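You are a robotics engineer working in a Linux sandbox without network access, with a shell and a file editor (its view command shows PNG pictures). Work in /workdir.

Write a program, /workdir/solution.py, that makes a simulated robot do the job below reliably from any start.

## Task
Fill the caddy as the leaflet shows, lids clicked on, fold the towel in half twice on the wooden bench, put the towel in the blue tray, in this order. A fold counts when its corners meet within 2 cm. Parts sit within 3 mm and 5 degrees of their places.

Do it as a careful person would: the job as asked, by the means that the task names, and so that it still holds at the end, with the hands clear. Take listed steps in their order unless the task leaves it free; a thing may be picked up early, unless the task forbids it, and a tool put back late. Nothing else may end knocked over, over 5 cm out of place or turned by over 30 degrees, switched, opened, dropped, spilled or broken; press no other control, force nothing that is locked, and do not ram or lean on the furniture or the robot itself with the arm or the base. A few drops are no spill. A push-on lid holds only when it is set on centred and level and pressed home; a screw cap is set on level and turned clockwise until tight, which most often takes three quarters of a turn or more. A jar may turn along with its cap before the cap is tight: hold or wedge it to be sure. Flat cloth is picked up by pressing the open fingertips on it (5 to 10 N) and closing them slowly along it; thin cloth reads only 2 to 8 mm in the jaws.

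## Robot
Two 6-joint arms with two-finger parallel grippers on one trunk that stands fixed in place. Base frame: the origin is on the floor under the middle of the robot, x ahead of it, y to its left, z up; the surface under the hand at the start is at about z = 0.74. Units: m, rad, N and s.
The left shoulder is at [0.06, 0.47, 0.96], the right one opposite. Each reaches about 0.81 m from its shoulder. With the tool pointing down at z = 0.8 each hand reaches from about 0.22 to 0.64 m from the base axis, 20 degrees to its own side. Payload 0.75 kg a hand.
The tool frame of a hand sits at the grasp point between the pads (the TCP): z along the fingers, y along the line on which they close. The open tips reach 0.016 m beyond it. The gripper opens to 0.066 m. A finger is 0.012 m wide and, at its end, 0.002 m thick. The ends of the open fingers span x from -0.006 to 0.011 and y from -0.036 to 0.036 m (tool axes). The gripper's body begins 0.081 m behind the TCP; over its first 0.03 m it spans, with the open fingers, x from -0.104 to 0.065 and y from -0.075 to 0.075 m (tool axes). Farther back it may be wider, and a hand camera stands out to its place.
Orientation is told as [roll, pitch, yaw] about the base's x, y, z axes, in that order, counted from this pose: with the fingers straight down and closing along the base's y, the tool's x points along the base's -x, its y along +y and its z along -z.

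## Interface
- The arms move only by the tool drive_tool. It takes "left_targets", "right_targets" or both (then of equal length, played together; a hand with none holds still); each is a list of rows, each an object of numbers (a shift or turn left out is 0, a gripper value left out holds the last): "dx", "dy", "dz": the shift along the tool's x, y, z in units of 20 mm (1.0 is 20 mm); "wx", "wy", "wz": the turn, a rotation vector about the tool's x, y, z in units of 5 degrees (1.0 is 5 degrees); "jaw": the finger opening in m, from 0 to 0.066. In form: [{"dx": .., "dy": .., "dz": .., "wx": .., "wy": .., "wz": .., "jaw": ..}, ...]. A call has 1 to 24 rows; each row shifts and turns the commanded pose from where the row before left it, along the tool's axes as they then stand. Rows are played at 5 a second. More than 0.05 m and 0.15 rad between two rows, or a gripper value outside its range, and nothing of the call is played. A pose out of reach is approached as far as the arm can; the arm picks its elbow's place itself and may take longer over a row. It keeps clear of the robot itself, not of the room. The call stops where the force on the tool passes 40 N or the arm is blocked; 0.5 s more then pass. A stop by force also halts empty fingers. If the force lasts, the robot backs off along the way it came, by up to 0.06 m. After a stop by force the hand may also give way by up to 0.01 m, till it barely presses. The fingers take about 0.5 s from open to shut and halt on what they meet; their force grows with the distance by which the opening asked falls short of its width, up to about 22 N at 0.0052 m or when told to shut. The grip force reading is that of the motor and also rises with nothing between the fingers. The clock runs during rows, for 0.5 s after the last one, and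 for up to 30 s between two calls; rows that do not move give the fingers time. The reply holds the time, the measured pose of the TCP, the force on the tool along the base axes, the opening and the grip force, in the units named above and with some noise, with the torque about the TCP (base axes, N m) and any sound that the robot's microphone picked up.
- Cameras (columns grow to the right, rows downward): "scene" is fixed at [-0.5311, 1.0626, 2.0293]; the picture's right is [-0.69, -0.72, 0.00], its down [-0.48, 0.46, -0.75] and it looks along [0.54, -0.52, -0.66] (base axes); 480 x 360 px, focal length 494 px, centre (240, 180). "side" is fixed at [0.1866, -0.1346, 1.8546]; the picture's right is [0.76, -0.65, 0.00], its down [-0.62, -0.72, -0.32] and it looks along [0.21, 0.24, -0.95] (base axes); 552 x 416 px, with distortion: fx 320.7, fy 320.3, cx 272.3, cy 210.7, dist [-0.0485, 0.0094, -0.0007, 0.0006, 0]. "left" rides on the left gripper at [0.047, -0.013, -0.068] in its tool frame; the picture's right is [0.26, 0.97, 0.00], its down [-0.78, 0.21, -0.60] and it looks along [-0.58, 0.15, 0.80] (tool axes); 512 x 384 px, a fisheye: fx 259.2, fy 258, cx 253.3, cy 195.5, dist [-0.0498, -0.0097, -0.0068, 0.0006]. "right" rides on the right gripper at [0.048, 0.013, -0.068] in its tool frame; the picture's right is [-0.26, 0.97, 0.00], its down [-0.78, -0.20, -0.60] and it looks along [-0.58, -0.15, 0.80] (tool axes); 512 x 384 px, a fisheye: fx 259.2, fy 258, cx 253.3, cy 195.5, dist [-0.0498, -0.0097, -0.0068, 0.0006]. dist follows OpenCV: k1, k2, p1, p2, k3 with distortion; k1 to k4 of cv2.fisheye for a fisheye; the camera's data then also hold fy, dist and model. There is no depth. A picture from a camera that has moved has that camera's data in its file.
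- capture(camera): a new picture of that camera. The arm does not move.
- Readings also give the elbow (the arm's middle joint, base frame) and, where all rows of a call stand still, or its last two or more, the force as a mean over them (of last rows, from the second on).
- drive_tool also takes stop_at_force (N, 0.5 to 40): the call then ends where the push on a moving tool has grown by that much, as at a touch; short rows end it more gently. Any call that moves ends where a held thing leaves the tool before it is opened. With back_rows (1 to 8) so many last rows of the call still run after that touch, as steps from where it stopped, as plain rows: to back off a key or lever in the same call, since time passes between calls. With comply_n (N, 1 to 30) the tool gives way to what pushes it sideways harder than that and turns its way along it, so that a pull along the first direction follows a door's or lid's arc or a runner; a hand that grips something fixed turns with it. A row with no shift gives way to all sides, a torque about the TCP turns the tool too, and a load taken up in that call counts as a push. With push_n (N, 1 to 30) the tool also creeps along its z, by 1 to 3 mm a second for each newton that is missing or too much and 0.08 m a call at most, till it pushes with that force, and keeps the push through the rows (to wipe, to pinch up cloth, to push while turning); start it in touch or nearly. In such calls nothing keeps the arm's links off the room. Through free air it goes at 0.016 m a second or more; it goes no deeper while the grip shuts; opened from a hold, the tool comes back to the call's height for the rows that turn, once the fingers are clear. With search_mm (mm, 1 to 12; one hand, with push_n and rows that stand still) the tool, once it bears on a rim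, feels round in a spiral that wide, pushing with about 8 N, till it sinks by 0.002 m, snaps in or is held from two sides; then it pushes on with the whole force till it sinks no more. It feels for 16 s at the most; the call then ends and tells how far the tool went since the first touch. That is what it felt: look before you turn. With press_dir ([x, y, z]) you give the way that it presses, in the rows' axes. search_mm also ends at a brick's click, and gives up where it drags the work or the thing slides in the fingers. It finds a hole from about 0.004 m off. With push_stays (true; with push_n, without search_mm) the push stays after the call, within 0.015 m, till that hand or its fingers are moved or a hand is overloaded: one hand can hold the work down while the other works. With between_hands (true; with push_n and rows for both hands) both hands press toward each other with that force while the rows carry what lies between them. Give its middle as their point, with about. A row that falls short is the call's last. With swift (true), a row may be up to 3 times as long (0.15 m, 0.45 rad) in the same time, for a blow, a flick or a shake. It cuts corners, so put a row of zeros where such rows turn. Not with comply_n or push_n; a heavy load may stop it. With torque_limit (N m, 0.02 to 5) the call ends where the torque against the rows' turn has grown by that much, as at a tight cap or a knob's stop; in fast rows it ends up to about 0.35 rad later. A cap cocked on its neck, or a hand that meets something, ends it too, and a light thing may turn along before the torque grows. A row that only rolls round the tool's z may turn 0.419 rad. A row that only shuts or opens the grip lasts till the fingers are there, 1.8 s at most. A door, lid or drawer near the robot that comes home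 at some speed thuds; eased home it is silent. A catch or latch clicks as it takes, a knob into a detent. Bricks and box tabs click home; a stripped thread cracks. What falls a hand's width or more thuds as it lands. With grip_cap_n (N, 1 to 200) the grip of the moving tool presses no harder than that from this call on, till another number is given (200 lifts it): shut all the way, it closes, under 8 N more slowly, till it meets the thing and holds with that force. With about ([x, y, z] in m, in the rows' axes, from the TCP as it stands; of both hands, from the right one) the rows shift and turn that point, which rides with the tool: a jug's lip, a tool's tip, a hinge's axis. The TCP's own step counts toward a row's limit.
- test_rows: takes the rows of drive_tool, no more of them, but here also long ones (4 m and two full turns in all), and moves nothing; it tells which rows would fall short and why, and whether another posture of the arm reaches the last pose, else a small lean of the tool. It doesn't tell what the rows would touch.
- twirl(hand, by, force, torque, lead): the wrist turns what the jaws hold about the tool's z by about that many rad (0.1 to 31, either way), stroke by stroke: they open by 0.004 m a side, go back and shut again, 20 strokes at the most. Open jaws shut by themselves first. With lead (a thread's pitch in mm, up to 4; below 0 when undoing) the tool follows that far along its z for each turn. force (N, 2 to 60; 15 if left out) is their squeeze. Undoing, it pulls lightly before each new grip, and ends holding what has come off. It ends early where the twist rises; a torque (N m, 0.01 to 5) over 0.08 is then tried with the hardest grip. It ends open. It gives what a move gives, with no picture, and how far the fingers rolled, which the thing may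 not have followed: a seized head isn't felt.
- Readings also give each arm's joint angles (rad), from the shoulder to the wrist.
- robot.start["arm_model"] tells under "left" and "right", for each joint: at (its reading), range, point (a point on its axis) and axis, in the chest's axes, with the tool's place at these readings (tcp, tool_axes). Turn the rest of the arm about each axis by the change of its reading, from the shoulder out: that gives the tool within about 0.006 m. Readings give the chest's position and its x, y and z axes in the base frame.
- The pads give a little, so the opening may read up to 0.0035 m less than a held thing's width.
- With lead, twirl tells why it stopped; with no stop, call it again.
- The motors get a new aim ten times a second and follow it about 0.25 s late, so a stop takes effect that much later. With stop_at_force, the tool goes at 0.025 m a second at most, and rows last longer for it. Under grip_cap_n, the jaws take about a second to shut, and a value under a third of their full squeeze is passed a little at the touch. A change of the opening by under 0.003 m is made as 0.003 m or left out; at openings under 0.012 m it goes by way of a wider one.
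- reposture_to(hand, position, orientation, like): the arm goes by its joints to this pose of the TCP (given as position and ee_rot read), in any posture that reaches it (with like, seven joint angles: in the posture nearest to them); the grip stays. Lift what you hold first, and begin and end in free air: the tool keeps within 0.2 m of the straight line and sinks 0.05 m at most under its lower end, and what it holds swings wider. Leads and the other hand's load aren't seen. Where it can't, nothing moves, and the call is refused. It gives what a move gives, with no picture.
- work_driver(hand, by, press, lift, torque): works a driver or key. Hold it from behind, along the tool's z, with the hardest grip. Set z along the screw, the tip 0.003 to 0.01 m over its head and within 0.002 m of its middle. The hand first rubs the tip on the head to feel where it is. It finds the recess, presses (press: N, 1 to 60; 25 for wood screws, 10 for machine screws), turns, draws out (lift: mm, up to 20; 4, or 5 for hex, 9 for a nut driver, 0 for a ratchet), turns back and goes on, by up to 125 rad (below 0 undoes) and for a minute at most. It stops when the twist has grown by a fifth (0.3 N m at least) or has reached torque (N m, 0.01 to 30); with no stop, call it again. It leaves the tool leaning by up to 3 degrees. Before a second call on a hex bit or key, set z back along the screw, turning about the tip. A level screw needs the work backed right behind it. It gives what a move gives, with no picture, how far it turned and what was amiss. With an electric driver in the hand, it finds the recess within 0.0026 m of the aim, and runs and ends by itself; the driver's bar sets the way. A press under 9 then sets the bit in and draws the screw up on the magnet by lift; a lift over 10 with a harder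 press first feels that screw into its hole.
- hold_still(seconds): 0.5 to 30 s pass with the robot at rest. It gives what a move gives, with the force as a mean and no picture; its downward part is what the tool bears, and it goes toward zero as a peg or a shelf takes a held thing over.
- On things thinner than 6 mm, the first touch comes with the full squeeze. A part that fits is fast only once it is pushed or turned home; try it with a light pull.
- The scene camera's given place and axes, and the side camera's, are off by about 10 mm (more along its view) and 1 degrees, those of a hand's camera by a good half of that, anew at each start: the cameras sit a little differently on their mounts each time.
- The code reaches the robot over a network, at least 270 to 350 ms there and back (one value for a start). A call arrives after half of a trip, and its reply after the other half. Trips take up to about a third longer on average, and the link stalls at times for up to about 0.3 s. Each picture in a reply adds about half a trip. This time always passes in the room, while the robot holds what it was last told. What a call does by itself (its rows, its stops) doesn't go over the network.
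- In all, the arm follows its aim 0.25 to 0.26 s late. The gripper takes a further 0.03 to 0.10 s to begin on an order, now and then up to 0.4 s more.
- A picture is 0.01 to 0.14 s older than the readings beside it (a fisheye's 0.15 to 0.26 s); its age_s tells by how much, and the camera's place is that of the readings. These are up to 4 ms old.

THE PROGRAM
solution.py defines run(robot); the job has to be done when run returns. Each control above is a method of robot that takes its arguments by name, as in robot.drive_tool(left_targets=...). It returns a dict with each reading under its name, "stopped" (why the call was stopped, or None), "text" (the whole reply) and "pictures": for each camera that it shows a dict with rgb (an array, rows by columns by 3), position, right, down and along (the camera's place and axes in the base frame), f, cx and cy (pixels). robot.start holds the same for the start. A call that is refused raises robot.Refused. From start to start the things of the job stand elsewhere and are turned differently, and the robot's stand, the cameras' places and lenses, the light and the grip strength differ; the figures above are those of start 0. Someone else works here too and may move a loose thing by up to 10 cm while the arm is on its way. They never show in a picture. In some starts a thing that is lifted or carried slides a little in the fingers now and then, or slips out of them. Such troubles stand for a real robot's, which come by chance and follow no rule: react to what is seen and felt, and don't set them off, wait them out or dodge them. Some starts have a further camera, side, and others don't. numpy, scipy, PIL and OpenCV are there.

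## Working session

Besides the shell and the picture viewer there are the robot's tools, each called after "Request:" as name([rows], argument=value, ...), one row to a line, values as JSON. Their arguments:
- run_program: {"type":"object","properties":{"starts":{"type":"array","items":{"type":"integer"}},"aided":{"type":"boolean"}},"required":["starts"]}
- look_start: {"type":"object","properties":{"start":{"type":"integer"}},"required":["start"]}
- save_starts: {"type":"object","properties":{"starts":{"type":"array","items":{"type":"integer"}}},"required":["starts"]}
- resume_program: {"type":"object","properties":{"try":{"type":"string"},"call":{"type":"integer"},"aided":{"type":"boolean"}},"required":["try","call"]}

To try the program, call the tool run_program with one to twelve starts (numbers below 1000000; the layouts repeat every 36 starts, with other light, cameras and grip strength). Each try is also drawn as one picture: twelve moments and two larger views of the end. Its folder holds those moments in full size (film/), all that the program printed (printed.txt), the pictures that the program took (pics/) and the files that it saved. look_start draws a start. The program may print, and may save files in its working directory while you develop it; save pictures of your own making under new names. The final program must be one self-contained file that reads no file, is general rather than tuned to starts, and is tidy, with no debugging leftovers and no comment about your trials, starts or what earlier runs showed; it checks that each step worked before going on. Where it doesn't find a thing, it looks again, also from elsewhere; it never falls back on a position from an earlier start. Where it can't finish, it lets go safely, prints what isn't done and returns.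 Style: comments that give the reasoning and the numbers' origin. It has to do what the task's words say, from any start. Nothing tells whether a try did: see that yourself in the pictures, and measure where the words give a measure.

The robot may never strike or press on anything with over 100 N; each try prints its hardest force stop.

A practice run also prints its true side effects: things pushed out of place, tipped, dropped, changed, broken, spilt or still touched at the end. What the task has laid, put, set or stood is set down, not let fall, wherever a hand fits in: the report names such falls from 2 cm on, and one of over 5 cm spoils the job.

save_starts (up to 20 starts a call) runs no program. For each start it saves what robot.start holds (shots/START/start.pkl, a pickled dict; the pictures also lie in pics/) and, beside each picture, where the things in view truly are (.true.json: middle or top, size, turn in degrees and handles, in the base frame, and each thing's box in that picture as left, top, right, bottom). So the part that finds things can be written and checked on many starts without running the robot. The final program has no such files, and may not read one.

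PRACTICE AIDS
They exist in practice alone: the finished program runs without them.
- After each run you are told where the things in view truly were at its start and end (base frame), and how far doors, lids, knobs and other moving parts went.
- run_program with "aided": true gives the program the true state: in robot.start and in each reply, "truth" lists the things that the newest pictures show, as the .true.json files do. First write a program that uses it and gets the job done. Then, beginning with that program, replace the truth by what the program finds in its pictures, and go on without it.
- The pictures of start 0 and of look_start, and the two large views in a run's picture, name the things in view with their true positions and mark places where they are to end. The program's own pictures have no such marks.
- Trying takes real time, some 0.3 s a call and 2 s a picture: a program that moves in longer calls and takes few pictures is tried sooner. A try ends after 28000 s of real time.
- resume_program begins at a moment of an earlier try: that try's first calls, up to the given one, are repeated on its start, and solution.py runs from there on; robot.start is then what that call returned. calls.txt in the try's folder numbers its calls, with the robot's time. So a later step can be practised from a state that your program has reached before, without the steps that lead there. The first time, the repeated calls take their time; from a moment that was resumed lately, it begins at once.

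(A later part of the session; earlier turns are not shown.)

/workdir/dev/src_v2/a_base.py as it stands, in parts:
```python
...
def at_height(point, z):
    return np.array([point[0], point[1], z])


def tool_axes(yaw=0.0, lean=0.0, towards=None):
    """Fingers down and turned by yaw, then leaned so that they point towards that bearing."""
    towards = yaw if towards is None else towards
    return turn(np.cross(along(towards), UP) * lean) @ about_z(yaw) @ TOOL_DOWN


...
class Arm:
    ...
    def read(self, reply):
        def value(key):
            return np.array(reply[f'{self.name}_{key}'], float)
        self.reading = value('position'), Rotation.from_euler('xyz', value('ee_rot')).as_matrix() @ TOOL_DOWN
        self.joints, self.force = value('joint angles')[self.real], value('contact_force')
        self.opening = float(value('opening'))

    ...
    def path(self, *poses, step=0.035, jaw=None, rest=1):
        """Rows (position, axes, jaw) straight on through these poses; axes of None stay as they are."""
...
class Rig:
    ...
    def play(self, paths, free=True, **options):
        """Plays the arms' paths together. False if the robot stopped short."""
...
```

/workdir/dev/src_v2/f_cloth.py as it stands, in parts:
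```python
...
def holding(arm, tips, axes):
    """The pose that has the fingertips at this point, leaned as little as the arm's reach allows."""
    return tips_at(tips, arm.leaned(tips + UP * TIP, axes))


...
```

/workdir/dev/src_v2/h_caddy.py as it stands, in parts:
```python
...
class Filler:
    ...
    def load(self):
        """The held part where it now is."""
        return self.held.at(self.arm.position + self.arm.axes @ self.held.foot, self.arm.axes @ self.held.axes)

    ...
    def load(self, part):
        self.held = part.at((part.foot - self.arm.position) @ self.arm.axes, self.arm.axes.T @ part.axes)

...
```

```bash
cd /workdir; cat src/f_cloth.py src/g_towel.py
```

```text
# ---------------------------------------------------------------- handling cloth

PINCH = 0.040       # opening for a pinch from above: the pleat is then deep enough to hold
EDGE_PINCH = 0.055  # opening for a pinch at an edge; with less, the corners flop over when it is laid down
CLOTH_PUSH = 9.0    # newtons on the fingertips
AHEAD = np.array([1.0, 0.0, 0.0])


def tips_at(point, axes):
    """The pose that has the fingertips at this point."""
    return point - axes[:, 2] * TIP, axes


def holding(arm, tips, axes):
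    """The pose that has the fingertips at this point, leaned as little as the arm's reach allows."""
    return tips_at(tips, arm.leaned(tips + UP * TIP, axes))


def holds_cloth(*arms):
    return all(arm.opening > 0.0008 for arm in arms)    # a layer reads 1 mm


def release_cloth(rig, arms):
    """Opens a little, so that the fingers don't spread the cloth, and draws them out along their length."""
    rig.grip(arms, [0.024] * 3)
    rig.play({arm: arm.path((arm.goal[0] - arm.goal[1][:, 2] * 0.06, None), step=0.012, rest=0) for arm in arms})


def pinch(rig, places, width, slide=None, push=CLOTH_PUSH):
    """Presses the open fingertips on the cloth and shuts them slowly. places: arm -> (tips' point, axes).

    With slide, the hand moves that way as it shuts, so that one finger stays put and the other sweeps to it.
    True if every hand has cloth after a short lift; else they let go.
    """
    arms = list(places)

    def above(arm, height):
        point, axes = places[arm]
        return tips_at(at_height(point, BENCH_Z + height), axes)

    for height, step in ((0.02, 0.015), (0.016, 0.01)):
        rig.play({arm: arm.path(above(arm, height), step=step, jaw=width) for arm in arms})
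    rig.play({arm: arm.path(above(arm, 0), step=0.005, rest=0) + [(*above(arm, 0), width, push / 2)] * 2
              for arm in arms}, free=False)
    # The cloth's thickness and the height's error are now in the reading: push on from there.
    poses = {arm: (at_height(arm.goal[0], arm.position[2]), arm.goal[1]) for arm in arms}
    for arm in arms: show(rig,arm,'touch')  #D
    rig.play({arm: [(*poses[arm], width, push)] for arm in arms}, free=False)

    def row(arm, jaw, force):
        return poses[arm][0] + (0 if slide is None else slide * (width - jaw) / 2), poses[arm][1], jaw, force

    jaws = [*np.arange(width - 0.0035, 0, -0.0035), 0, 0, 0]    # smaller steps than 3 mm are left out
    for _ in range(3):      # cloth that shifts between the pads can stop the call
        if rig.play({arm: [row(arm, jaw, push) for jaw in jaws] for arm in arms}, free=False):
            break
        jaws = [jaw for jaw in jaws if jaw < max(arm.opening for arm in arms)] + [0]
    for arm in arms: show(rig,arm,'shut')  #D
    rig.play({arm: [row(arm, 0, push / 2)] + arm.path((row(arm, 0, 0)[0] + UP * 0.02, None), step=0.007)
              for arm in arms})
    if holds_cloth(*arms):
        return True
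    rig.play({arm: arm.path(above(arm, 0.008), step=0.01) for arm in arms})
    release_cloth(rig, arms)
    return False


def pinch_edge(rig, arm, point, outward, width, tilt, gap):
    """Takes all layers at the edge near this point: one fingertip starts on the bench and sweeps them to the other.

    The tilt makes up for the layers under the inner fingertip. Returns where the edge lay,
    or None if it wasn't there or wasn't caught.
    """
    ahead = np.cross(outward, UP)
    ahead *= np.sign(ahead[0])
    axes = turn(np.cross(UP, outward) * tilt) @ tool_axes(angle_of(ahead))
    axes = arm.leaned(at_height(point - outward * width, BENCH_Z + TIP), axes, ahead)
    rig.move(arm, tips_at(at_height(point + outward * (gap - width / 2), BENCH_Z + 0.05), axes), jaw=width, rest=2)
    rig.robot.tag='hover'  #D
    end = cloth_end(rig.look(arm), at_height(point, BENCH_Z + 0.002), outward, 0.0)
    print('edge',end)  #D
    if end is None:
        return None
    point = point + outward * end
    return point if pinch(rig, {arm: (point + outward * (gap - width / 2), axes)}, width, -outward, 8.0) else None


def lay_down(rig, ends, way, hanging, lean):
    """Lays hanging cloth flat, so that it trails along that way. ends: arm -> (where the tips end, upright axes).

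    The hem first meets the ground at a shallow angle, so that every layer trails the same way;
    then the hands sink no faster than they draw, which keeps the cloth from piling up.
    """
    def pose(arm, back, height, share=0.0):
        end, axes = ends[arm]
        return holding(arm, at_height(end + way * back, BENCH_Z + height), turn(np.cross(way, UP) * lean * share) @ axes)

    rig.play({arm: arm.path(pose(arm, hanging + 0.06, hanging + 0.03), step=0.015, rest=6) for arm in ends})
    paths = {}
    for arm in ends:
        stops = [arm.goal, pose(arm, hanging - 0.03, hanging - 0.025), pose(arm, 0.05, 0.045, 0.4), pose(arm, 0, 0.012, 1)]
        paths[arm] = [row for a, b, count in zip(stops, stops[1:], (8, 11, 5)) for row in between(a, b, count, 0.0)]
    rig.play(paths)
    snap(rig,'laid',*ends)  #D
    release_cloth(rig, list(ends))


def stroke(rig, arm, start, shift, ground, push=4.0):
    """Draws the top layer along by this shift with the shut fingertips."""
    axes = arm.leaned(at_height(start + shift, ground + TIP), TOOL_DOWN)
    above = tips_at(at_height(start, ground + 0.02), axes)
    rig.move(arm, (above[0] + UP * 0.04, axes), above, step=0.015, jaw=0.004)
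    rig.move(arm, (above[0] - UP * 0.004, axes))
    low = above[0] - UP * 0.017
    rig.play({arm: arm.path((low, axes), step=0.005, rest=0) + [(low, axes, 0.004, push)] * 2}, free=False)
    show(rig,arm,'stroke0')  #D
    first, aim = arm.position, at_height(low, arm.position[2])
    for _ in range(3):      # the arm gives under the friction, so it goes on until it has come far enough
        left = (shift - (arm.position - first)) * [1, 1, 0]
        if np.linalg.norm(left) < 0.002:
            break
        rig.play({arm: [(aim + left * t, axes, 0.004, push) for t in (0.2, 0.4, 0.6, 0.8, 1)]}, free=False)
        aim = aim + left
        show(rig,arm,'stroke1')  #D
    here = at_height(arm.position, aim[2])
    rig.play({arm: [(here, axes, 0.004), (here + UP * 0.01, axes, 0.004), (here + UP * 0.03, axes, 0.004)]})
    print('stroke',(shift*1000).round(1),((here-first)*1000).round(1))  #D


# ---------------------------------------------------------------- folding the towel

STRIP = np.array([0.16, 0.46])      # the towel after the first fold
PACKET = np.array([0.16, 0.225])    # and after the second, which takes up some length
TRIES = 3
INSET = {'left': 0.032, 'right': 0.020}
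PACKET_PINCH = 0.055
PACKET_TILT = 0.0
HEM_INSET = 0.080
EDGE_TILT = 1.5
OVERSHOOT = 0.005


def find_towel_and_tray(rig):
    """The spread towel lies in the middle of the bench and the tray on its right, give or take 0.15 m."""
    for shift in ((0, 0, 0), (0.03, 0.06, 0.05), (0, -0.05, 0.08)):
        views = survey(rig, shift)
        towel = find_patch(views, cloth_evidence, Patch(rig.bench + [-0.08, 0, 0.002], 0, TOWEL), 0.14, 15 * DEG)
        tray = find_patch(views[1::2], tray_evidence,
                          Patch(at_height(rig.bench - [0.14, 0.365, 0], TRAY_RIM), 0, TRAY), 0.16, 30 * DEG)
        if towel and tray:
            return towel, tray
    raise Trouble(f"the {'tray' if towel else 'towel'} is nowhere to be seen")


def find_near(rig, what, arms, evidence, guess, slack, swing):
    """Finds a patch from where the hands are, or else from higher up. Returns it and the views."""
    for rise in (0.0, 0.07, 0.07):
        if rise:
            rig.play({arm: arm.path(holding(arm, arm.goal[0] + UP * rise, arm.goal[1]), rest=2) for arm in arms})
        views = {arm: rig.look(arm) for arm in arms}
        patch = find_patch(list(views.values()), evidence, guess, slack, swing)
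        if patch:
            return patch, views
        slack, swing = slack + 0.06, swing + 9 * DEG
    raise Trouble(f'the {what} is nowhere to be seen')


def hem_axes(arm, bearing):
    """The fingers close along the towel's short side; the left hand leans away from the caddy beside it."""
    return tool_axes(bearing - arm.side * 90 * DEG, 15 * DEG if arm.side > 0 else 0.0, bearing + 90 * DEG)


def pinch_midline(rig, towel):
    """Takes the towel halfway along both short sides. Returns the two points, or None."""
    ahead, across = towel.ways
    points = {arm: towel.middle + across * arm.side * (TOWEL[1] / 2 - INSET[arm.name]) for arm in rig.arms}
    axes = {arm: hem_axes(arm, towel.bearing) for arm in rig.arms}
    # From high up a hand sees both long edges; from low down it sees to the millimetre where it is on the checks.
    rig.play({arm: arm.path(holding(arm, at_height(points[arm], 0.97), tool_axes(towel.bearing - arm.side * 90 * DEG)),
                            rest=2) for arm in rig.arms})
    rig.robot.tag='high'  #D
    high = {arm: rig.look(arm) for arm in rig.arms}
    there = find_patch(list(high.values()), cloth_evidence, towel, 0.06, 3 * DEG)
    print('towel shift',there and there.middle-towel.middle,there and (there.bearing-towel.bearing)/DEG)  #D
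    if there is None or np.linalg.norm(there.middle - towel.middle) > 0.025:     # it has been moved
        return None
    middles = {arm: halfway(high[arm], points[arm], ahead, TOWEL[0]) for arm in rig.arms}
    if all(middle is None for middle in middles.values()):
        return None
    points = {arm: either(middles[arm], points[arm]) for arm in rig.arms}
    rig.play({arm: arm.path(holding(arm, at_height(points[arm], 0.815), axes[arm]), jaw=PINCH, rest=2)
              for arm in rig.arms})
    rig.robot.tag='low'  #D
    points = {arm: either(same_spot(high[arm], points[arm], rig.look(arm)), points[arm]) for arm in rig.arms}
    return points if pinch(rig, {arm: (points[arm], axes[arm]) for arm in rig.arms}, PINCH) else None


def strip_place(towel, tray, caddy):
    """The middle of the first fold: level with the tray, no nearer than the hands can lean, and with
    room for a finger between the strip's ends and the tray and the caddy, as far as these leave any."""
    right = tray.grid(0.01)[..., 1].max() + 0.03 + TOWEL[1] / 2
    left = surfaces([caddy])[:, 1].min() - 0.02 - TOWEL[1] / 2
    y = np.clip(towel.middle[1], right, left) if right < left else max(0.4 * left + 0.6 * right, right - 0.012)
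    return np.array([max(0.31, tray.middle[0] - 0.09), y, BENCH_Z])


def first_fold(rig, caddy):
    """Lifts the towel by its midline, so that the halves hang together, and lays it down with the fold nearest."""
    for _ in range(TRIES):
        towel, tray = find_towel_and_tray(rig)
        log_towel(rig,'start')  #D
        points = pinch_midline(rig, towel)
        if points:
            rig.play({arm: arm.path(holding(arm, at_height(points[arm], 0.905), hem_axes(arm, towel.bearing)),
                                    step=0.015, rest=0) for arm in rig.arms})
            break
        rig.play({arm: arm.path(holding(arm, at_height(arm.goal[0], 0.97), arm.goal[1])) for arm in rig.arms})
    else:
        raise Trouble('the towel cannot be picked up')
    half = np.linalg.norm(points[rig.left] - points[rig.right]) / 2 - 0.002
    fold = strip_place(towel, tray, caddy)
    lay_down(rig, {arm: (fold + [0, arm.side * half, 0], hem_axes(arm, 0.0)) for arm in rig.arms}, AHEAD, 0.14, 25 * DEG)
    rig.play({arm: arm.path(holding(arm, fold + [0.02, arm.side * 0.17, 0.19], TOOL_DOWN), jaw=OPEN, rest=2)
              for arm in rig.arms})
    log_towel(rig,'fold 1')  #D
    return Patch(fold + [0.055, 0, 0.002], 0, STRIP), tray


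def second_fold(rig, strip, tray):
    """The right hand takes the strip's right end and lays it on the left one, corner on corner."""
    left, right = rig.arms
    inset, gap = HEM_INSET, 0.004   # taken midway between hem and fold; nearer the hem, the end comes to lie askew
    for _ in range(TRIES):
        rig.robot.tag='strip'  #D
        strip, views = find_near(rig, 'folded towel', rig.arms, cloth_evidence, strip, 0.05, 9 * DEG)
        ahead, across = strip.ways
        corners = {arm: strip.middle + ahead * STRIP[0] / 2 + across * arm.side * STRIP[1] / 2 for arm in rig.arms}
        corners = {arm: either(cloth_corner(views[arm], corner, ahead, across * arm.side), corner)
                   for arm, corner in corners.items()}
        across = unit(corners[left] - corners[right])
        ahead = np.cross(across, UP)
        rig.move(left, (np.array([corners[left][0] - 0.12, 0.22, 0.95]), tool_axes(-30 * DEG)))
        edge = pinch_edge(rig, right, corners[right] - ahead * inset, -across, EDGE_PINCH, EDGE_TILT * DEG, gap)
        print('two jaw',right.opening)  #D
        if edge is not None:
            break
        rig.move(right, holding(right, at_height(strip.middle - across * 0.17 - ahead * 0.035, 0.93), TOOL_DOWN), jaw=OPEN)
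    else:
        raise Trouble("the towel's end cannot be picked up")
    axes = tool_axes(angle_of(ahead))

    def tips(point, z):
        return holding(right, at_height(point, z), axes)

    # The right hand doesn't reach the left end, so it first draws the strip along to beside the tray.
    held = edge + across * (EDGE_PINCH - gap)
    drawn = max(0.0, corners[left][1] - (tray.middle[1] + TRAY[1] / 2 + PACKET[1] + 0.04))
    snap(rig,'held',right)  #D
    rig.move(right, (at_height(held - across * 0.04, 0.80), axes), (at_height(held - across * (drawn - 0.12), 0.985), axes),
             step=0.012, rest=2)
    snap(rig,'up')  #D
    if not holds_cloth(right):
        raise Trouble('the towel slipped out of the fingers')
    corner = corners[left] - across * drawn
    rig.move(left, holding(left, at_height(corner - ahead * 0.10 + across * 0.05, 0.90), tool_axes(-30 * DEG)), rest=2)
    rig.robot.tag='static'  #D
    corner = either(cloth_corner(rig.look(left), corner, ahead, across, 0.06), corner)
    rig.move(left, (np.array([0.33, 0.30, 0.98]), tool_axes(-30 * DEG)))
    offset = ahead * (inset - 0.004) + across * (EDGE_PINCH - OVERSHOOT)    # from the fingertips to the held corner
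    rig.move(right, tips(corner - offset - across * 0.20, 0.95), tips(corner - offset - across * 0.12, 0.90),
             step=0.012, rest=2)
    # The right hand's own view has the same error as its reach.
    corner = either(cloth_corner(rig.look(right), corner, ahead, across, 0.02), corner)
    end = corner - offset
    rig.move(right, tips(end - across * 0.04, 0.82), tips(end, 0.758), step=0.012, rest=2)
    snap(rig,'laid',right)  #D
    rig.grip([right], [0.01, 0.02, 0.03, 0.03])
    rig.move(right, tips(end + across * 0.01, 0.754), tips(end + across * 0.06, 0.754), step=0.01, rest=0)   # smooths it
    packet = Patch(corner - across * PACKET[1] / 2 - ahead * PACKET[0] / 2, angle_of(ahead), PACKET)
    rig.move(right, (right.goal[0] + UP * 0.06, None), tips(packet.middle - ahead * 0.04, 0.93), jaw=0.03, rest=0)
    rig.move(right, right.goal, jaw=OPEN, rest=2)
    snap(rig,'fold 2')  #D
    return packet


def put_in_tray(rig, packet, tray):
    """Draws the towel over the tray's rim by its last fold. Hanging free, its layers would fan out."""
    right, gap = rig.right, 0.006
    for _ in range(TRIES):
        rig.robot.tag='packet'  #D
        packet, views = find_near(rig, 'folded towel', [right], cloth_evidence, packet, 0.07, 12 * DEG)
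        ahead, across = packet.ways
        length = either(cloth_end(views[right], packet.middle, across, PACKET[1] / 2), PACKET[1] / 2)
        rig.move(right, holding(right, at_height(tray.middle + [-0.06, 0.06, 0], 0.95), TOOL_DOWN), rest=2)
        rig.robot.tag='tray'  #D
        tray, _ = find_near(rig, 'tray', [right], tray_evidence, tray, 0.11, 12 * DEG)
        edge = pinch_edge(rig, right, packet.middle - across * PACKET[1] / 2, -across, PACKET_PINCH, PACKET_TILT * DEG, gap)
        if edge is not None:
            break
        rig.move(right, holding(right, at_height(packet.middle - ahead * 0.04, 0.93), TOOL_DOWN), jaw=OPEN, rest=2)
    else:
        raise Trouble('the folded towel cannot be picked up')
    held = edge + across * (PACKET_PINCH - gap)
    trailing = (packet.middle - held) @ across + length
    print('four jaw',right.opening,'trail',trailing); snap(rig,'held',right)  #D
    line = tray.middle + tray.ways[0] * np.clip((held - tray.middle) @ tray.ways[0], -0.03, 0.03)

    def tips(point, z, bearing=tray.bearing):
        return holding(right, at_height(point, z), tool_axes(bearing))

    # The open end has to drop in clear of the left wall, which is 0.103 m from the middle.
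    end = 0.103 - 0.014 - trailing
    rig.move(right, tips(held - across * 0.015, 0.79, packet.bearing), tips(held - across * 0.06, 0.84, packet.bearing),
             tips(line + tray.ways[1] * 0.02, 0.84), tips(line + tray.ways[1] * end, TRAY_FLOOR + 0.033), step=0.012)
    snap(rig,'across',right)  #D
    rig.move(right, tips(line + tray.ways[1] * max(end + 0.005, -0.08), TRAY_FLOOR + 0.016), step=0.008)
    release_cloth(rig, [right])
    rig.move(right, (at_height(tray.middle - AHEAD * 0.09, 0.93), TOOL_DOWN), jaw=OPEN, rest=2)
    snap(rig,'in tray',right)  #D
```

```bash
cd /workdir; cat dev/sol_peel.py; cat dev/x.py; cat dev/rl.py
```

```text
exec(open('/workdir/dev/x.py').read())
INSET={'left':0.032,'right':0.026}
def hem_axes(arm,bearing): return tool_axes(bearing-90*DEG,15*DEG,bearing+arm.side*90*DEG)
def pinch_midline(rig, towel):
    ahead, across = towel.ways
    points = {arm: towel.middle + across * arm.side * (TOWEL[1] / 2 - INSET[arm.name]) for arm in rig.arms}
    axes = {arm: hem_axes(arm, towel.bearing) for arm in rig.arms}
    rig.play({arm: arm.path(holding(arm, at_height(points[arm], 0.97), tool_axes(towel.bearing - 90 * DEG)), rest=2) for arm in rig.arms})
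    rig.robot.tag='high'
    high = {arm: rig.look(arm) for arm in rig.arms}
    there = find_patch(list(high.values()), cloth_evidence, towel, 0.06, 3 * DEG)
    if there is None or np.linalg.norm(there.middle - towel.middle) > 0.025: return None
    middles = {arm: halfway(high[arm], points[arm], ahead, TOWEL[0]) for arm in rig.arms}
    if all(middle is None for middle in middles.values()): return None
    points = {arm: either(middles[arm], points[arm]) for arm in rig.arms}
    rig.play({arm: arm.path(holding(arm, at_height(points[arm], 0.815), axes[arm]), jaw=PINCH, rest=2) for arm in rig.arms})
    rig.robot.tag='low'
    low={arm:rig.look(arm) for arm in rig.arms}
    points = {arm: either(same_spot(high[arm], points[arm], low[arm]), points[arm]) for arm in rig.arms}
    for arm in rig.arms:
        out=across*arm.side; e=cloth_end(low[arm],points[arm],out,INSET[arm.name],0.02); print('inset',arm.name,e)
        if e is not None: points[arm]=points[arm]+out*(e-INSET[arm.name])
    return points if pinch(rig, {arm: (points[arm], axes[arm]) for arm in rig.arms}, PINCH) else None
def lay(rig, ends, way, hanging, lean):
    def pose(arm, back, height, share=0.0):
        end, axes = ends[arm]
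        return holding(arm, at_height(end + way * back, BENCH_Z + height), turn(np.cross(way, UP) * lean * share) @ axes)
    rig.play({arm: arm.path(pose(arm, hanging + 0.06, hanging + 0.03), step=0.015, rest=6) for arm in ends})
    paths = {}
    for arm in ends:
        stops = [arm.goal, pose(arm, hanging - 0.03, hanging - 0.025), pose(arm, 0.05, 0.045, 0.4), pose(arm, 0, 0.012, 1)]
        paths[arm] = [row for a, b, count in zip(stops, stops[1:], (8, 11, 5)) for row in between(a, b, count, 0.0)]
    rig.play(paths)
def both(rig,caddy,way):
    left,right=rig.arms
    for _ in range(TRIES):
        towel, tray = find_towel_and_tray(rig)
        points = pinch_midline(rig, towel)
        if points: break
        rig.play({arm: arm.path(holding(arm, at_height(arm.goal[0], 0.97), arm.goal[1])) for arm in rig.arms})
    rig.play({arm: arm.path(holding(arm, at_height(points[arm], 0.905), hem_axes(arm, towel.bearing)), step=0.015, rest=0) for arm in rig.arms})
    half = np.linalg.norm(points[left] - points[right]) / 2 - 0.002
    fold = strip_place(towel, tray, caddy)
    lay(rig, {arm: (fold + [0, arm.side * half, 0], hem_axes(arm, 0.0)) for arm in rig.arms}, AHEAD, 0.14, 25 * DEG)
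    snap(rig,'fold 1')
    Y=np.array([0,1.,0])
    yl=min(fold[1]+half,tray.grid(0.01)[...,1].max()+0.05+0.19)
    L=np.array([fold[0],yl,BENCH_Z]); O=L-Y*(0.23-INSET['left']); R=0.23-INSET['right']
    def pose(phi,h,trail,slack=0.012):
        b=(90-phi)*DEG; r=math.sqrt((R-slack)**2-h*h)
        return holding(right,O+along(b)*r+UP*h,turn(np.cross(along(b-90*DEG),UP)*trail*DEG)@tool_axes(b,15*DEG))
    h=0.11; span=math.sqrt((2*half)**2-h*h)-0.012; drawn=fold[1]+half-yl
    la=left.goal[1]; ra=pose(180,h,0)[1]; n=max(8,int(drawn/0.012))
    rows={left:[],right:[]}; r0=right.goal[1]
    for t in np.arange(1,n+1)/n:
        p=L+Y*drawn*(1-t); z=0.012+(h-0.012)*min(1,t*2)
        rows[left].append((*holding(left,p+UP*0.012,la),0.0))
        rows[right].append((*holding(right,p-Y*(math.sqrt((2*half)**2-z*z)-0.012*z/h)+UP*z,turn(turn_of(ra@r0.T)*min(1,t*2))@r0),0.0))
    rig.play(rows); snap(rig,'drawn',right)
    first,second=way
    rig.move(right,*[pose(*w) for w in first],step=0.012); snap(rig,'p1',right)
    release_cloth(rig,[left])
    rig.move(left,holding(left,at_height(L+[0.06,0.14,0],0.90),tool_axes(-60*DEG)),jaw=OPEN,rest=2); snap(rig,'p2',left)
    rig.move(left,holding(left,at_height(L+[0.08,0.22,0],0.96),tool_axes(-70*DEG)))
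    rig.move(right,*[pose(*w) for w in second[:2]],step=0.012); snap(rig,'p3',left)
    rig.move(right,*[pose(*w) for w in second[2:]],step=0.012); snap(rig,'laid',left)
    release_cloth(rig,[right])
    rig.move(right,holding(right,at_height(O+[0.02,0.08,0],0.93),tool_axes(0)),jaw=OPEN,rest=2)
    snap(rig,'fold 2',right)
def run(robot):
    sp=Spy(robot); rig=Rig(sp); n=startno()
    t=[t for t in robot.start['truth'] if 'caddy' in t['name']]
    caddy=Caddy(at_height(t[0]['centre'],.74),about_z((t[0]['yaw']+90)*DEG)) if t else Caddy([0.35,0.4,.74])
    way=[([(170,0.14,0),(150,0.15,0),(130,0.14,0),(110,0.11,5),(90,0.08,10)],[(70,0.065,15),(50,0.055,15),(30,0.045,20,0.006),(15,0.035,20,0.0),(0,0.016,25,0.0)]),
         ([(170,0.15,0),(150,0.17,0),(125,0.17,0),(100,0.16,0),(80,0.14,5)],[(60,0.115,10),(45,0.09,15),(30,0.065,20,0.006),(15,0.04,20,0.0),(0,0.016,25,0.0)])][n%2]
    print('VAR',n%2)
    try: both(rig,caddy,way)
    except Trouble as e: print('STOP',e)
    finally: sp.save()
# experiment harness: final modules plus logging
import sys,os,glob,pickle; sys.path[:0]=['/workdir/dev']
import numpy as np
np.set_printoptions(precision=4, suppress=True, linewidth=200)
for f in sorted(glob.glob('/workdir/src/[a-z]_*.py')): exec(compile(open(f).read(),f,'exec'),globals())
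def startno(): return int(os.getcwd().split('start')[-1].split('_')[0])
class Spy:
    def __init__(s,robot):
        s.r=robot; s.start=robot.start; s.Refused=robot.Refused; s.log=[]; s.pics=[]; s.last=robot.start; s.tag=''; s.truth=robot.start.get('truth')
        sys.stdout=open('out.txt','w',buffering=1)
    def __getattr__(s,name):
        def f(**kw):
            r=getattr(s.r,name)(**kw); s.log.append(dict(name=name,kw=kw,reply={k:v for k,v in r.items() if k!='pictures'})); s.truth=r.get('truth')
            if 'left_position' in r: s.last=r
            if name=='capture':
                p=dict(r['pictures'][kw['camera']]); p.update(cam=kw['camera'],tag=s.tag,truth=r.get('truth'),reading={k:v for k,v in s.last.items() if k not in('pictures','truth','text')},call=len(s.log)); s.pics.append(p)
            if r.get('stopped'): print(f'[{len(s.log)}] STOPPED',r['stopped'])
            for l in r['text'].split('\n'):
                if 'heard' in l or 'short' in l: print(f'[{len(s.log)}]',l[:200])
            return r
        return f
    def save(s): pickle.dump(dict(start=s.start,log=s.log,pics=s.pics),open('log.pkl','wb'))
    def thing(s,name): return [t for t in s.truth or [] if t['name']==name]
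def show(rig,arm,tag=''):
    print(f"[{len(rig.robot.log)}] t={rig.robot.last['t']} {tag} {arm.name[0]} p={arm.position} e={((arm.position-arm.goal[0])*1000).round(1)} eR={np.degrees(turn_of(arm.axes@arm.goal[1].T)).round(1)} F={arm.force} jaw={arm.opening}")
def log_towel(rig,tag,cam='scene'):
    sp=rig.robot; sp.tag=tag; sp.capture(camera=cam); t=sp.thing('towel')
    if not t: print(tag,'towel not seen'); return
    t=t[0]; C=np.array(t['own_corners']); d=lambda i,j:int(1000*np.linalg.norm(C[i]-C[j]))
    print(f'[{len(sp.log)}]',tag,'corners',(C*1000).round().astype(int).tolist(),'top',t['top_z'],'open',t['lies_open'],'d01',d(0,1),'d23',d(2,3),'d03',d(0,3),'d12',d(1,2),{k:v for k,v in t.items() if k not in('name','centre','corners','own_corners','top_z','lies_open','box')} or ''); return C
def snap(rig,tag,*arms):
    C=log_towel(rig,tag)
    for a in arms: rig.look(a)
    return C
def tell(rig,tag,s,q,T=None):
    T=[t for t in (T or rig.robot.truth or []) if s.name in t['name'] and 'centre' in t]; txt=''
    if T:
        h=getattr(s,'height',0.03 if s.name=='caddy' else 0.265); c=s.world(UP*h/2); t=min(T,key=lambda t:np.linalg.norm(t['centre']-c))
        txt=f"err {((c-t['centre'])*1000).round(1)} true {t['centre']} tilt {t.get('tilt')}"+''.join(f' {k}={v}' for k,v in t.items() if k not in('name','centre','size','yaw','tilt','foot_top_z','box'))
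    print(f'[{len(rig.robot.log)}] {tag} {s.name} q={q:.2f} tilt={np.degrees(s.axes[:2,2]).round(1)}',txt)
import sys,re,glob,numpy as np
# c0,c1 (and c2) relative to c3 at tags
for d in sorted(glob.glob(f'/workdir/runs/{sys.argv[1]}*'),key=lambda d:int(re.search(r'start(\d+)',d)[1])):
    o=d.split('start')[-1]
    for l in open(d+'/out.txt'):
        m=re.match(r'\[(\d+)\] (.*) corners (\[\[.*\]\]) top (\S+)',l)
        if m and re.fullmatch(sys.argv[2],m[2]):
            C=np.array(eval(m[3])); sp=max(np.linalg.norm(a-b) for a in C for b in C); f=lambda v:','.join(map(str,v))
            o+=f' |{m[2]} {f(C[0]-C[3])} {f(C[1]-C[3])}'+(f' {f(C[2]-C[3])} S={sp:.0f} top {float(m[4])*1000-740:.0f}' if m[2] in('fold 2','in tray','fixed') else '')
        elif re.search('VAR|two jaw|four jaw|STOP',l): o+=' '+l.strip()[:44].replace('two jaw ','j')
    print(o)
```

```bash
cd /workdir; python -c "
import pickle,numpy as np
s=pickle.load(open('shots/0/start.pkl','rb')) if __import__('os').path.exists('shots/0/start.pkl') else None
import glob
if s is None: s=pickle.load(open(sorted(glob.glob('shots/*/start.pkl'))[0],'rb'))
for n in('left','right'):
    m=s['arm_model'][n]; print(n); print(np.degrees(np.array(m['range'])).round(0).tolist()); print(np.degrees(m['at']).round(1)); print(np.round(m['axis'],2).tolist())
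"; cat runs/051_start124/out.txt | cut -c1-260 | head -30; cat dev/sol_probe2.py; cat src/e_clothsee.py
```

```text
left
[[-175.0, 175.0], [-104.0, 70.0], [0.0, 0.0], [2.0, 178.0], [-175.0, 175.0], [-105.0, 126.0], [-175.0, 175.0]]
[ 1.30e+01 -1.44e+01  0.00e+00  1.19e+02  1.00e-01  7.63e+01  1.28e+01]
[[0.0, 0.0, -1.0], [0.23, 0.97, 0.0], [0.0, 0.0, 0.0], [0.23, 0.97, 0.0], [-0.94, 0.22, 0.25], [0.23, 0.97, -0.0], [0.02, -0.0, 1.0]]
right
[[-175.0, 175.0], [-104.0, 70.0], [0.0, 0.0], [2.0, 178.0], [-175.0, 175.0], [-105.0, 126.0], [-175.0, 175.0]]
[6.540e+01 4.470e+01 0.000e+00 3.380e+01 1.000e-01 1.029e+02 6.490e+01]
[[0.0, 0.0, 1.0], [-0.91, 0.42, 0.0], [0.0, 0.0, 0.0], [-0.91, 0.42, 0.0], [0.41, 0.89, 0.2], [-0.91, 0.42, 0.0], [-0.01, -0.02, -1.0]]
VAR 0
[10] right hand out of reach, approached as far as the arm can: row 18 (row 18: joint 6 at its end (1 is at the shoulder); short by 0.003 m and 0.105 rad)
[13] right hand out of reach, approached as far as the arm can: row 1 (row 1: joint 6 at its end (1 is at the shoulder); short by 0.019 m and 0.087 rad)
inset left 0.03450000000000002
inset right 0.020499999999999997
[16] right hand out of reach, approached as far as the arm can: row 1 (row 1: joint 6 at its end (1 is at the shoulder); short by 0.017 m and 0.052 rad)
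[17] right hand out of reach, approached as far as the arm can: row 1 (row 1: joint 6 at its end (1 is at the shoulder); short by 0.008 m and 0.035 rad)
[18] right hand out of reach, approached as far as the arm can: row 2 (row 2: joint 6 at its end (1 is at the shoulder); short by 0.005 m and 0.035 rad)
[18] t=30.3 touch l p=[0.491  0.2066 0.922 ] e=[0. 0. 0.] eR=[0. 0. 0.] F=[0.7 1.  2.6] jaw=0.04
[18] t=30.3 touch r p=[ 0.467  -0.2081  0.9728] e=[0. 0. 0.] eR=[0. 0. 0.] F=[8.6 5.2 2.3] jaw=0.04
[20] t=35.9 shut l p=[0.4879 0.2074 0.912 ] e=[ -3.1   0.8 -10. ] eR=[-0.1  0.3  0.1] F=[0.7 0.7 1.1] jaw=0.0
[20] t=35.9 shut r p=[ 0.462  -0.2104  0.9576] e=[ -5.   -2.3 -15.2] eR=[-0.5  0.2 -0. ] F=[8.5 4.8 0.4] jaw=0.0
[22] right hand out of reach, approached as far as the arm can: row 1 (row 1: joint 6 at its end (1 is at the shoulder); short by 0.01 m and 0.035 rad)
[26] right hand out of reach, approached as far as the arm can: row 1 (row 1: joint 6 at its end (1 is at the shoulder); short by 0.015 m and 0.087 rad)
[36] right hand out of reach, approached as far as the arm can: row 18 (row 18: joint 6 at its end (1 is at the shoulder); short by 0.002 m and 0.105 rad)
[39] right hand out of reach, approached as far as the arm can: row 1 (row 1: joint 6 at its end (1 is at the shoulder); short by 0.022 m and 0.105 rad)
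inset left 0.03550000000000002
inset right 0.019499999999999997
[42] right hand out of reach, approached as far as the arm can: row 1 (row 1: joint 6 at its end (1 is at the shoulder); short by 0.017 m and 0.07 rad)
[43] right hand out of reach, approached as far as the arm can: row 1 (row 1: joint 6 at its end (1 is at the shoulder); short by 0.011 m and 0.035 rad)
[44] right hand out of reach, approached as far as the arm can: row 2 (row 2: joint 6 at its end (1 is at the shoulder); short by 0.005 m and 0.035 rad)
[44] t=78.0 touch l p=[0.4897 0.2034 0.8755] e=[0. 0. 0.] eR=[0. 0. 0.] F=[0.1 0.4 1.7] jaw=0.04
[44] t=78.0 touch r p=[ 0.4734 -0.2026  0.9639] e=[0. 0. 0.] eR=[0. 0. 0.] F=[2.  0.3 3. ] jaw=0.0398
[46] t=84.5 shut l p=[0.4852 0.204  0.8549] e=[ -4.5   0.6 -20.6] eR=[ 1.3  1.7 -0.2] F=[-3.3  1.5  0.4] jaw=0.0
[46] t=84.5 shut r p=[ 0.4711 -0.2025  0.9447] e=[ -2.3   0.1 -19.2] eR=[-1.3  1.6  0.1] F=[-1.8 -2.2 -0.5] jaw=0.0
[48] right hand out of reach, approached as far as the arm can: row 1 (row 1: joint 6 at its end (1 is at the shoulder); short by 0.005 m and 0.035 rad)
[52] right hand out of reach, approached as far as the arm can: row 1 (row 1: joint 6 at its end (1 is at the shoulder); short by 0.006 m and 0.105 rad)
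[62] right hand out of reach, approached as far as the arm can: row 18 (row 18: joint 6 at its end (1 is at the shoulder); short by 0.002 m and 0.105 rad)
[65] right hand out of reach, approached as far as the arm can: row 1 (row 1: joint 6 at its end (1 is at the shoulder); short by 0.02 m and 0.105 rad)
inset left 0.03650000000000002
exec(open('/workdir/dev/x.py').read())
def run(robot):
    sp=Spy(robot); rig=Rig(sp); L,R=rig.arms
    def test(pl,pr,tag):
        rows={}
        for a,p in ((L,pl),(R,pr)):
            poses=[a.command]+p
            rows[a.name+'_targets']=[dict(as_row(*step_between(*q)),jaw=0.044) for q in zip(poses,poses[1:])]
        t=robot.test_rows(**rows)['text']; print(tag,'|',t.replace('\n',' ')[:330])
    rig.play({L:L.path((np.array([0.42,0.2,0.92]),TOOL_DOWN)),R:R.path((np.array([0.33,-0.15,0.92]),TOOL_DOWN))})
    for xn in (0.307,0.33):
      for yaw in (0,179):
        for aF in (0,10,20):
            for aN in (0,15,25,35,42):
                if xn>0.31 and aF!=20: continue
                F=tips_at(np.array([xn+0.118,0.02,0.742]),tool_axes(0,aF*DEG,0)); N=tips_at(np.array([xn,0.02,0.742]),tool_axes(yaw*DEG,aN*DEG,0))
                test([(F[0]+[0,0.1,0.06],F[1]),(F[0]+[0,0,0.06],F[1]),F],[(N[0]+[0,-0.1,0.06],N[1]),(N[0]+[0,0,0.06],N[1]),N],f'xn {xn} yaw {yaw} F {aF} N {aN}')
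    sp.save()


# ---------------------------------------------------------------- seeing the towel and the tray

TOWEL = np.array([0.32, 0.46])      # spread out, along x and y
TRAY = np.array([0.286, 0.216])     # outside of its rim
TRAY_RIM, TRAY_FLOOR = 0.77, 0.745


class Patch:
    """A level rectangle: its middle, the bearing of its first side, and its size."""

    def __init__(self, middle, bearing, size):
        self.middle, self.bearing, self.size = middle, bearing, np.array(size)
        self.ways = np.array([along(bearing), along(bearing + 90 * DEG)])

    def grid(self, step):
        first, second = (np.arange(-round(side / step / 2), round(side / step / 2) + 1) * step for side in self.size)
        return self.middle + first[:, None, None] * self.ways[0] + second[:, None] * self.ways[1]


def tray_evidence(view):
    """1 where the view shows the tray's blue, -1 elsewhere."""
    return np.where((view.tint[..., 0] < -0.36) & (view.tint[..., 1] > 0.6), 1.0, -1.0)


def cloth_evidence(view):
    """1 where the view shows cloth, whose white and red are both bluer than wood; -1 on wood or the tray."""
    red, blue, light = np.moveaxis(view.tint, -1, 0)
    evidence = np.where(light > -1.1, np.clip((blue - 0.17) / 0.1, -1, 1), 0)
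    return np.where(tray_evidence(view) > 0, -1, evidence)


def find_patch(views, evidence, guess, slack, swing):
    """The rectangle near the guess that is best filled with the evidence and best framed by its lack."""
    step, frame = 0.003, 5
    images = [evidence(view) for view in views]
    inner = tuple(np.round(guess.size[::-1] / step).astype(int) // 2 * 2 + 1)
    outer = tuple(side + 2 * frame for side in inner)
    best = None
    for bearing in guess.bearing + np.arange(-swing, swing + 1e-6, 1.5 * DEG):
        points = Patch(guess.middle, bearing, guess.size + 2 * (slack + frame * step)).grid(step)
        votes = np.clip(sum(view.at(points, image) for view, image in zip(views, images)), -1, 1)
        inside, whole = (cv2.boxFilter(votes, -1, box, normalize=False, borderType=cv2.BORDER_CONSTANT)
                         for box in (inner, outer))
        filled = inside / np.prod(inner)
        score = filled - 0.5 * (whole - inside) / (np.prod(outer) - np.prod(inner))
        cell = np.unravel_index(np.argmax(score), score.shape)
        if best is None or score[cell] > best[0]:
            best = score[cell], filled[cell], Patch(points[cell], bearing, guess.size)
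    return best[2] if best[1] > 0.45 else None


def cloth_end(view, point, way, expected, slack=0.035):
    """How far the cloth reaches from the point along that way; None unless its edge shows against the ground."""
    reach = np.arange(expected - slack, expected + slack, 0.001)
    points = point + reach[:, None, None] * way + np.linspace(-0.012, 0.012, 9)[:, None] * np.cross(UP, way)
    profile = view.at(points, cloth_evidence(view)).mean(1)
    drop = np.convolve(profile, np.repeat([-1, 1], 8) / 16, 'valid')     # over 8 mm on either side
    if drop.max() < 0.6:
        return None
    return reach[np.argmax(drop) + 8] - 0.0005


def halfway(view, point, way, length):
    """The point moved along that way to halfway between the cloth's two edges; None if neither shows."""
    ahead, behind = (cloth_end(view, point, sign * way, length / 2) for sign in (1, -1))
    shifts = [sign * (end - length / 2) for sign, end in ((1, ahead), (-1, behind)) if end is not None]
    return point + way * np.mean(shifts) if shifts else None


def same_spot(far_view, point, near_view):
    """Where the near view shows the bit of cloth that the far view shows at this point, by its checks.

    The checks repeat every 40 mm, so the search stays within 16 mm.
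    """
    span, size = 16, 0.11
    pattern = []
    for view, side in ((far_view, size), (near_view, size + span / 500)):
        points = Patch(point, 0.0, (side, side)).grid(0.001)
        cloth = view.at(points, cloth_evidence(view)) > 0.5
        if cloth.mean() < 0.15:
            return None
        red = np.minimum(view.at(points, view.tint[..., 0]), 0.35)
        pattern.append(np.where(cloth, red - red[cloth].mean(), 0).astype(np.float32))
    match = cv2.matchTemplate(pattern[1], pattern[0], cv2.TM_CCORR_NORMED)
    cell = np.array(np.unravel_index(np.argmax(match), match.shape))
    same_spot.debug = match.max(), cell - span  #D
    if match.max() < 0.25 or np.abs(cell - span).max() == span:
        return None
    return point + np.r_[cell - span, 0] / 1000


def cloth_corner(view, corner, first, second, slack=0.035):
    """The cloth's corner near this one, from its two edges, whose outward ways are given; None if one is hidden."""
    for _ in range(2):
        for way, other in ((first, second), (second, first)):
            end = cloth_end(view, corner - other * 0.035, way, 0.0, slack)
            if end is None:
                return None
            corner = corner + way * end
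    return corner
```

```bash
cd /workdir; python -c "
import pickle,numpy as np
L=pickle.load(open('runs/051_start124/log.pkl','rb'))
for i,c in enumerate(L['log'][:18]):
    r=c['reply']
    if 'right_joint angles' in r: print(i+1,c['name'],np.degrees(r['right_joint angles']).round(0),np.round(r['right_position'],3),np.degrees(r['right_ee_rot']).round(0),'L',np.degrees(r['left_joint angles']).round(0))
print(np.degrees(L['start']['arm_model']['right']['range']).round(0).tolist())
"
```

```text
1 drive_tool [ 43.   5.   0.  84.   6. 101.  33.] [ 0.305 -0.218  1.066] [-1. 11. 10.] L [ 43.   4.   0.  86.   6. 100.  33.]
4 drive_tool [ 19. -16.   0. 115.  -0.  81. -21.] [ 0.318 -0.38   1.019] [-0. -0. 40.] L [ 19. -16.   0. 114.  -0.  81. -21.]
7 drive_tool [ 25.  19.   0.  71.  -0.  91. -76.] [ 0.47  -0.28   1.028] [  1.   0. 100.] L [ 25.  19.   0.  71.  -0.  91. -74.]
10 drive_tool [  32.   25.    0.   65.   -1.   89. -175.] [ 0.474 -0.218  1.003] [   1.    1. -153.] L [ 32.  30.   0.  60.  -3.  90. -57.]
13 drive_tool [  32.   26.    0.   65.   -1.   88. -175.] [ 0.474 -0.216  1.001] [   1.    1. -153.] L [ 33.  31.   0.  64.  -6.  85. -55.]
16 drive_tool [  32.   26.    0.   65.   -1.   88. -175.] [ 0.474 -0.215  0.999] [   1.    1. -153.] L [ 34.  31.   0.  67.  -7.  82. -54.]
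17 drive_tool [  33.   26.    0.   67.   -1.   86. -175.] [ 0.471 -0.21   0.99 ] [   1.    1. -152.] L [ 34.  31.   0.  69.  -7.  79. -54.]
18 drive_tool [  33.   26.    0.   70.   -2.   83. -175.] [ 0.467 -0.208  0.973] [   1.    1. -151.] L [ 34.  32.   0.  70.  -7.  77. -53.]
[[-175.0, 175.0], [-104.0, 70.0], [0.0, 0.0], [2.0, 178.0], [-175.0, 175.0], [-105.0, 126.0], [-175.0, 175.0]]
```

```bash
cd /workdir; python - <<'E'
s=open('dev/sol_peel.py').read()
s=s.replace("""    rig.play({arm: arm.path(holding(arm, at_height(points[arm], 0.97), tool_axes(towel.bearing - 90 * DEG)), rest=2) for arm in rig.arms})""",
"""    rig.play({arm: arm.path(holding(arm, at_height(points[arm], 0.97), TOOL_DOWN),holding(arm, at_height(points[arm], 0.97), tool_axes(towel.bearing - 90 * DEG)), rest=2) for arm in rig.arms})""")
open('dev/sol_peel.py','w').write(s)
E
cp dev/sol_peel.py solution.py
```

```text
(no output)
```

Request:
run_program(starts=[128,129], aided=true)

```text
start 128: the program ran to its end; ended at 97 s after 50 calls; force stops 0; side effects: none; picture: runs/052_start128/film.png
truly, at the start (base frame, m): topping caddy middle [0.31, 0.367, 0.755], turned -93.0 degrees; syrup bottle middle [0.711, 0.476, 0.799], turned -128.0 degrees; oil bottle middle [0.535, 0.418, 0.799], turned -57.0 degrees; sugar shaker middle [0.457, 0.418, 0.772], turned 120.0 degrees; cocoa shaker middle [0.474, 0.574, 0.772], turned -156.0 degrees; bottle lid middle [0.327, 0.472, 0.757], turned -164.0 degrees; bottle lid middle [0.683, 0.373, 0.757], turned -113.0 degrees; shaker lid middle [0.566, 0.345, 0.747], turned -146.0 degrees; shaker lid middle [0.639, 0.529, 0.747], turned 55.0 degrees; towel middle [0.442, 0.048, 0.741], its own corners [[0.27, -0.181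, 0.741], [0.587, -0.193, 0.741], [0.607, 0.268, 0.741], [0.291, 0.281, 0.743]], 100% lying open; wooden bench top [0.56, 0.05, 0.74], turned -90.0 degrees; blue tray top [0.415, -0.315, 0.745], turned -90.0 degrees; blue tray middle [0.415, -0.315, 0.755], turned -90.0 degrees
truly, at the end (base frame, m): topping caddy middle [0.31, 0.367, 0.755], turned -93.0 degrees; syrup bottle middle [0.711, 0.476, 0.799], turned -128.0 degrees; oil bottle middle [0.535, 0.418, 0.799], turned -57.0 degrees; sugar shaker middle [0.457, 0.418, 0.772], turned 120.0 degrees; cocoa shaker middle [0.474, 0.574, 0.772], turned -156.0 degrees; bottle lid middle [0.327, 0.472, 0.757], turned -164.0 degrees; bottle lid middle [0.683, 0.373, 0.757], turned -113.0 degrees; shaker lid middle [0.566, 0.345, 0.747], turned -146.0 degrees; shaker lid middle [0.639, 0.529, 0.747], turned 55.0 degrees; towel middle [0.378, -0.061, 0.745], its own corners [[0.483, 0.017, 0.746], [0.487, 0.015, 0.745], [0.459, 0.049, 0.742], [0.457, 0.042, 0.741]], 29% lying open; wooden bench top [0.56, 0.05, 0.74], turned -90.0 degrees; blue tray top [0.415, -0.315, 0.745], turned -90.0 degrees; blue tray middle [0.415, -0.315, 0.755], turned -90.0 degrees; topping set leaflet middle [0.78, 0.063, 0.873], turned -85.0 degrees

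start 129: the program ran to its end; ended at 96 s after 50 calls; force stops 0; side effects: none; picture: runs/052_start129/film.png
truly, at the start (base frame, m): topping caddy middle [0.328, 0.406, 0.755], turned -91.0 degrees; syrup bottle middle [0.544, 0.368, 0.799], turned -47.0 degrees; oil bottle middle [0.64, 0.46, 0.799], turned 159.0 degrees; sugar shaker middle [0.55, 0.467, 0.772], turned 106.0 degrees; cocoa shaker middle [0.403, 0.569, 0.772], turned 111.0 degrees; bottle lid middle [0.44, 0.465, 0.757], turned -128.0 degrees; bottle lid middle [0.281, 0.536, 0.757], turned -169.0 degrees; shaker lid middle [0.443, 0.333, 0.747], turned 66.0 degrees; shaker lid middle [0.735, 0.344, 0.747], turned 88.0 degrees; towel middle [0.452, 0.054, 0.741], its own corners [[0.286, -0.179, 0.741], [0.604, -0.183, 0.741], [0.611, 0.279, 0.741], [0.294, 0.282, 0.743]], 100% lying open; wooden bench top [0.56, 0.05, 0.74], turned -90.0 degrees; blue tray top [0.415, -0.315, 0.745], turned -90.0 degrees; blue tray middle [0.415, -0.315, 0.755], turned -90.0 degrees
truly, at the end (base frame, m): topping caddy middle [0.328, 0.406, 0.755], turned -91.0 degrees; syrup bottle middle [0.544, 0.368, 0.799], turned -47.0 degrees; oil bottle middle [0.64, 0.46, 0.799], turned 159.0 degrees; sugar shaker middle [0.55, 0.467, 0.772], turned 106.0 degrees; cocoa shaker middle [0.403, 0.569, 0.772], turned 111.0 degrees; bottle lid middle [0.44, 0.465, 0.757], turned -128.0 degrees; bottle lid middle [0.281, 0.536, 0.757], turned -169.0 degrees; shaker lid middle [0.443, 0.333, 0.747], turned 66.0 degrees; shaker lid middle [0.735, 0.344, 0.747], turned 88.0 degrees; towel middle [0.376, -0.039, 0.745], its own corners [[0.461, 0.07, 0.743], [0.463, 0.068, 0.743],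 [0.451, 0.064, 0.742], [0.45, 0.054, 0.741]], 27% lying open; wooden bench top [0.56, 0.05, 0.74], turned -90.0 degrees; blue tray top [0.415, -0.315, 0.745], turned -90.0 degrees; blue tray middle [0.415, -0.315, 0.755], turned -90.0 degrees; topping set leaflet middle [0.763, 0.067, 0.873], turned -100.0 degrees
```

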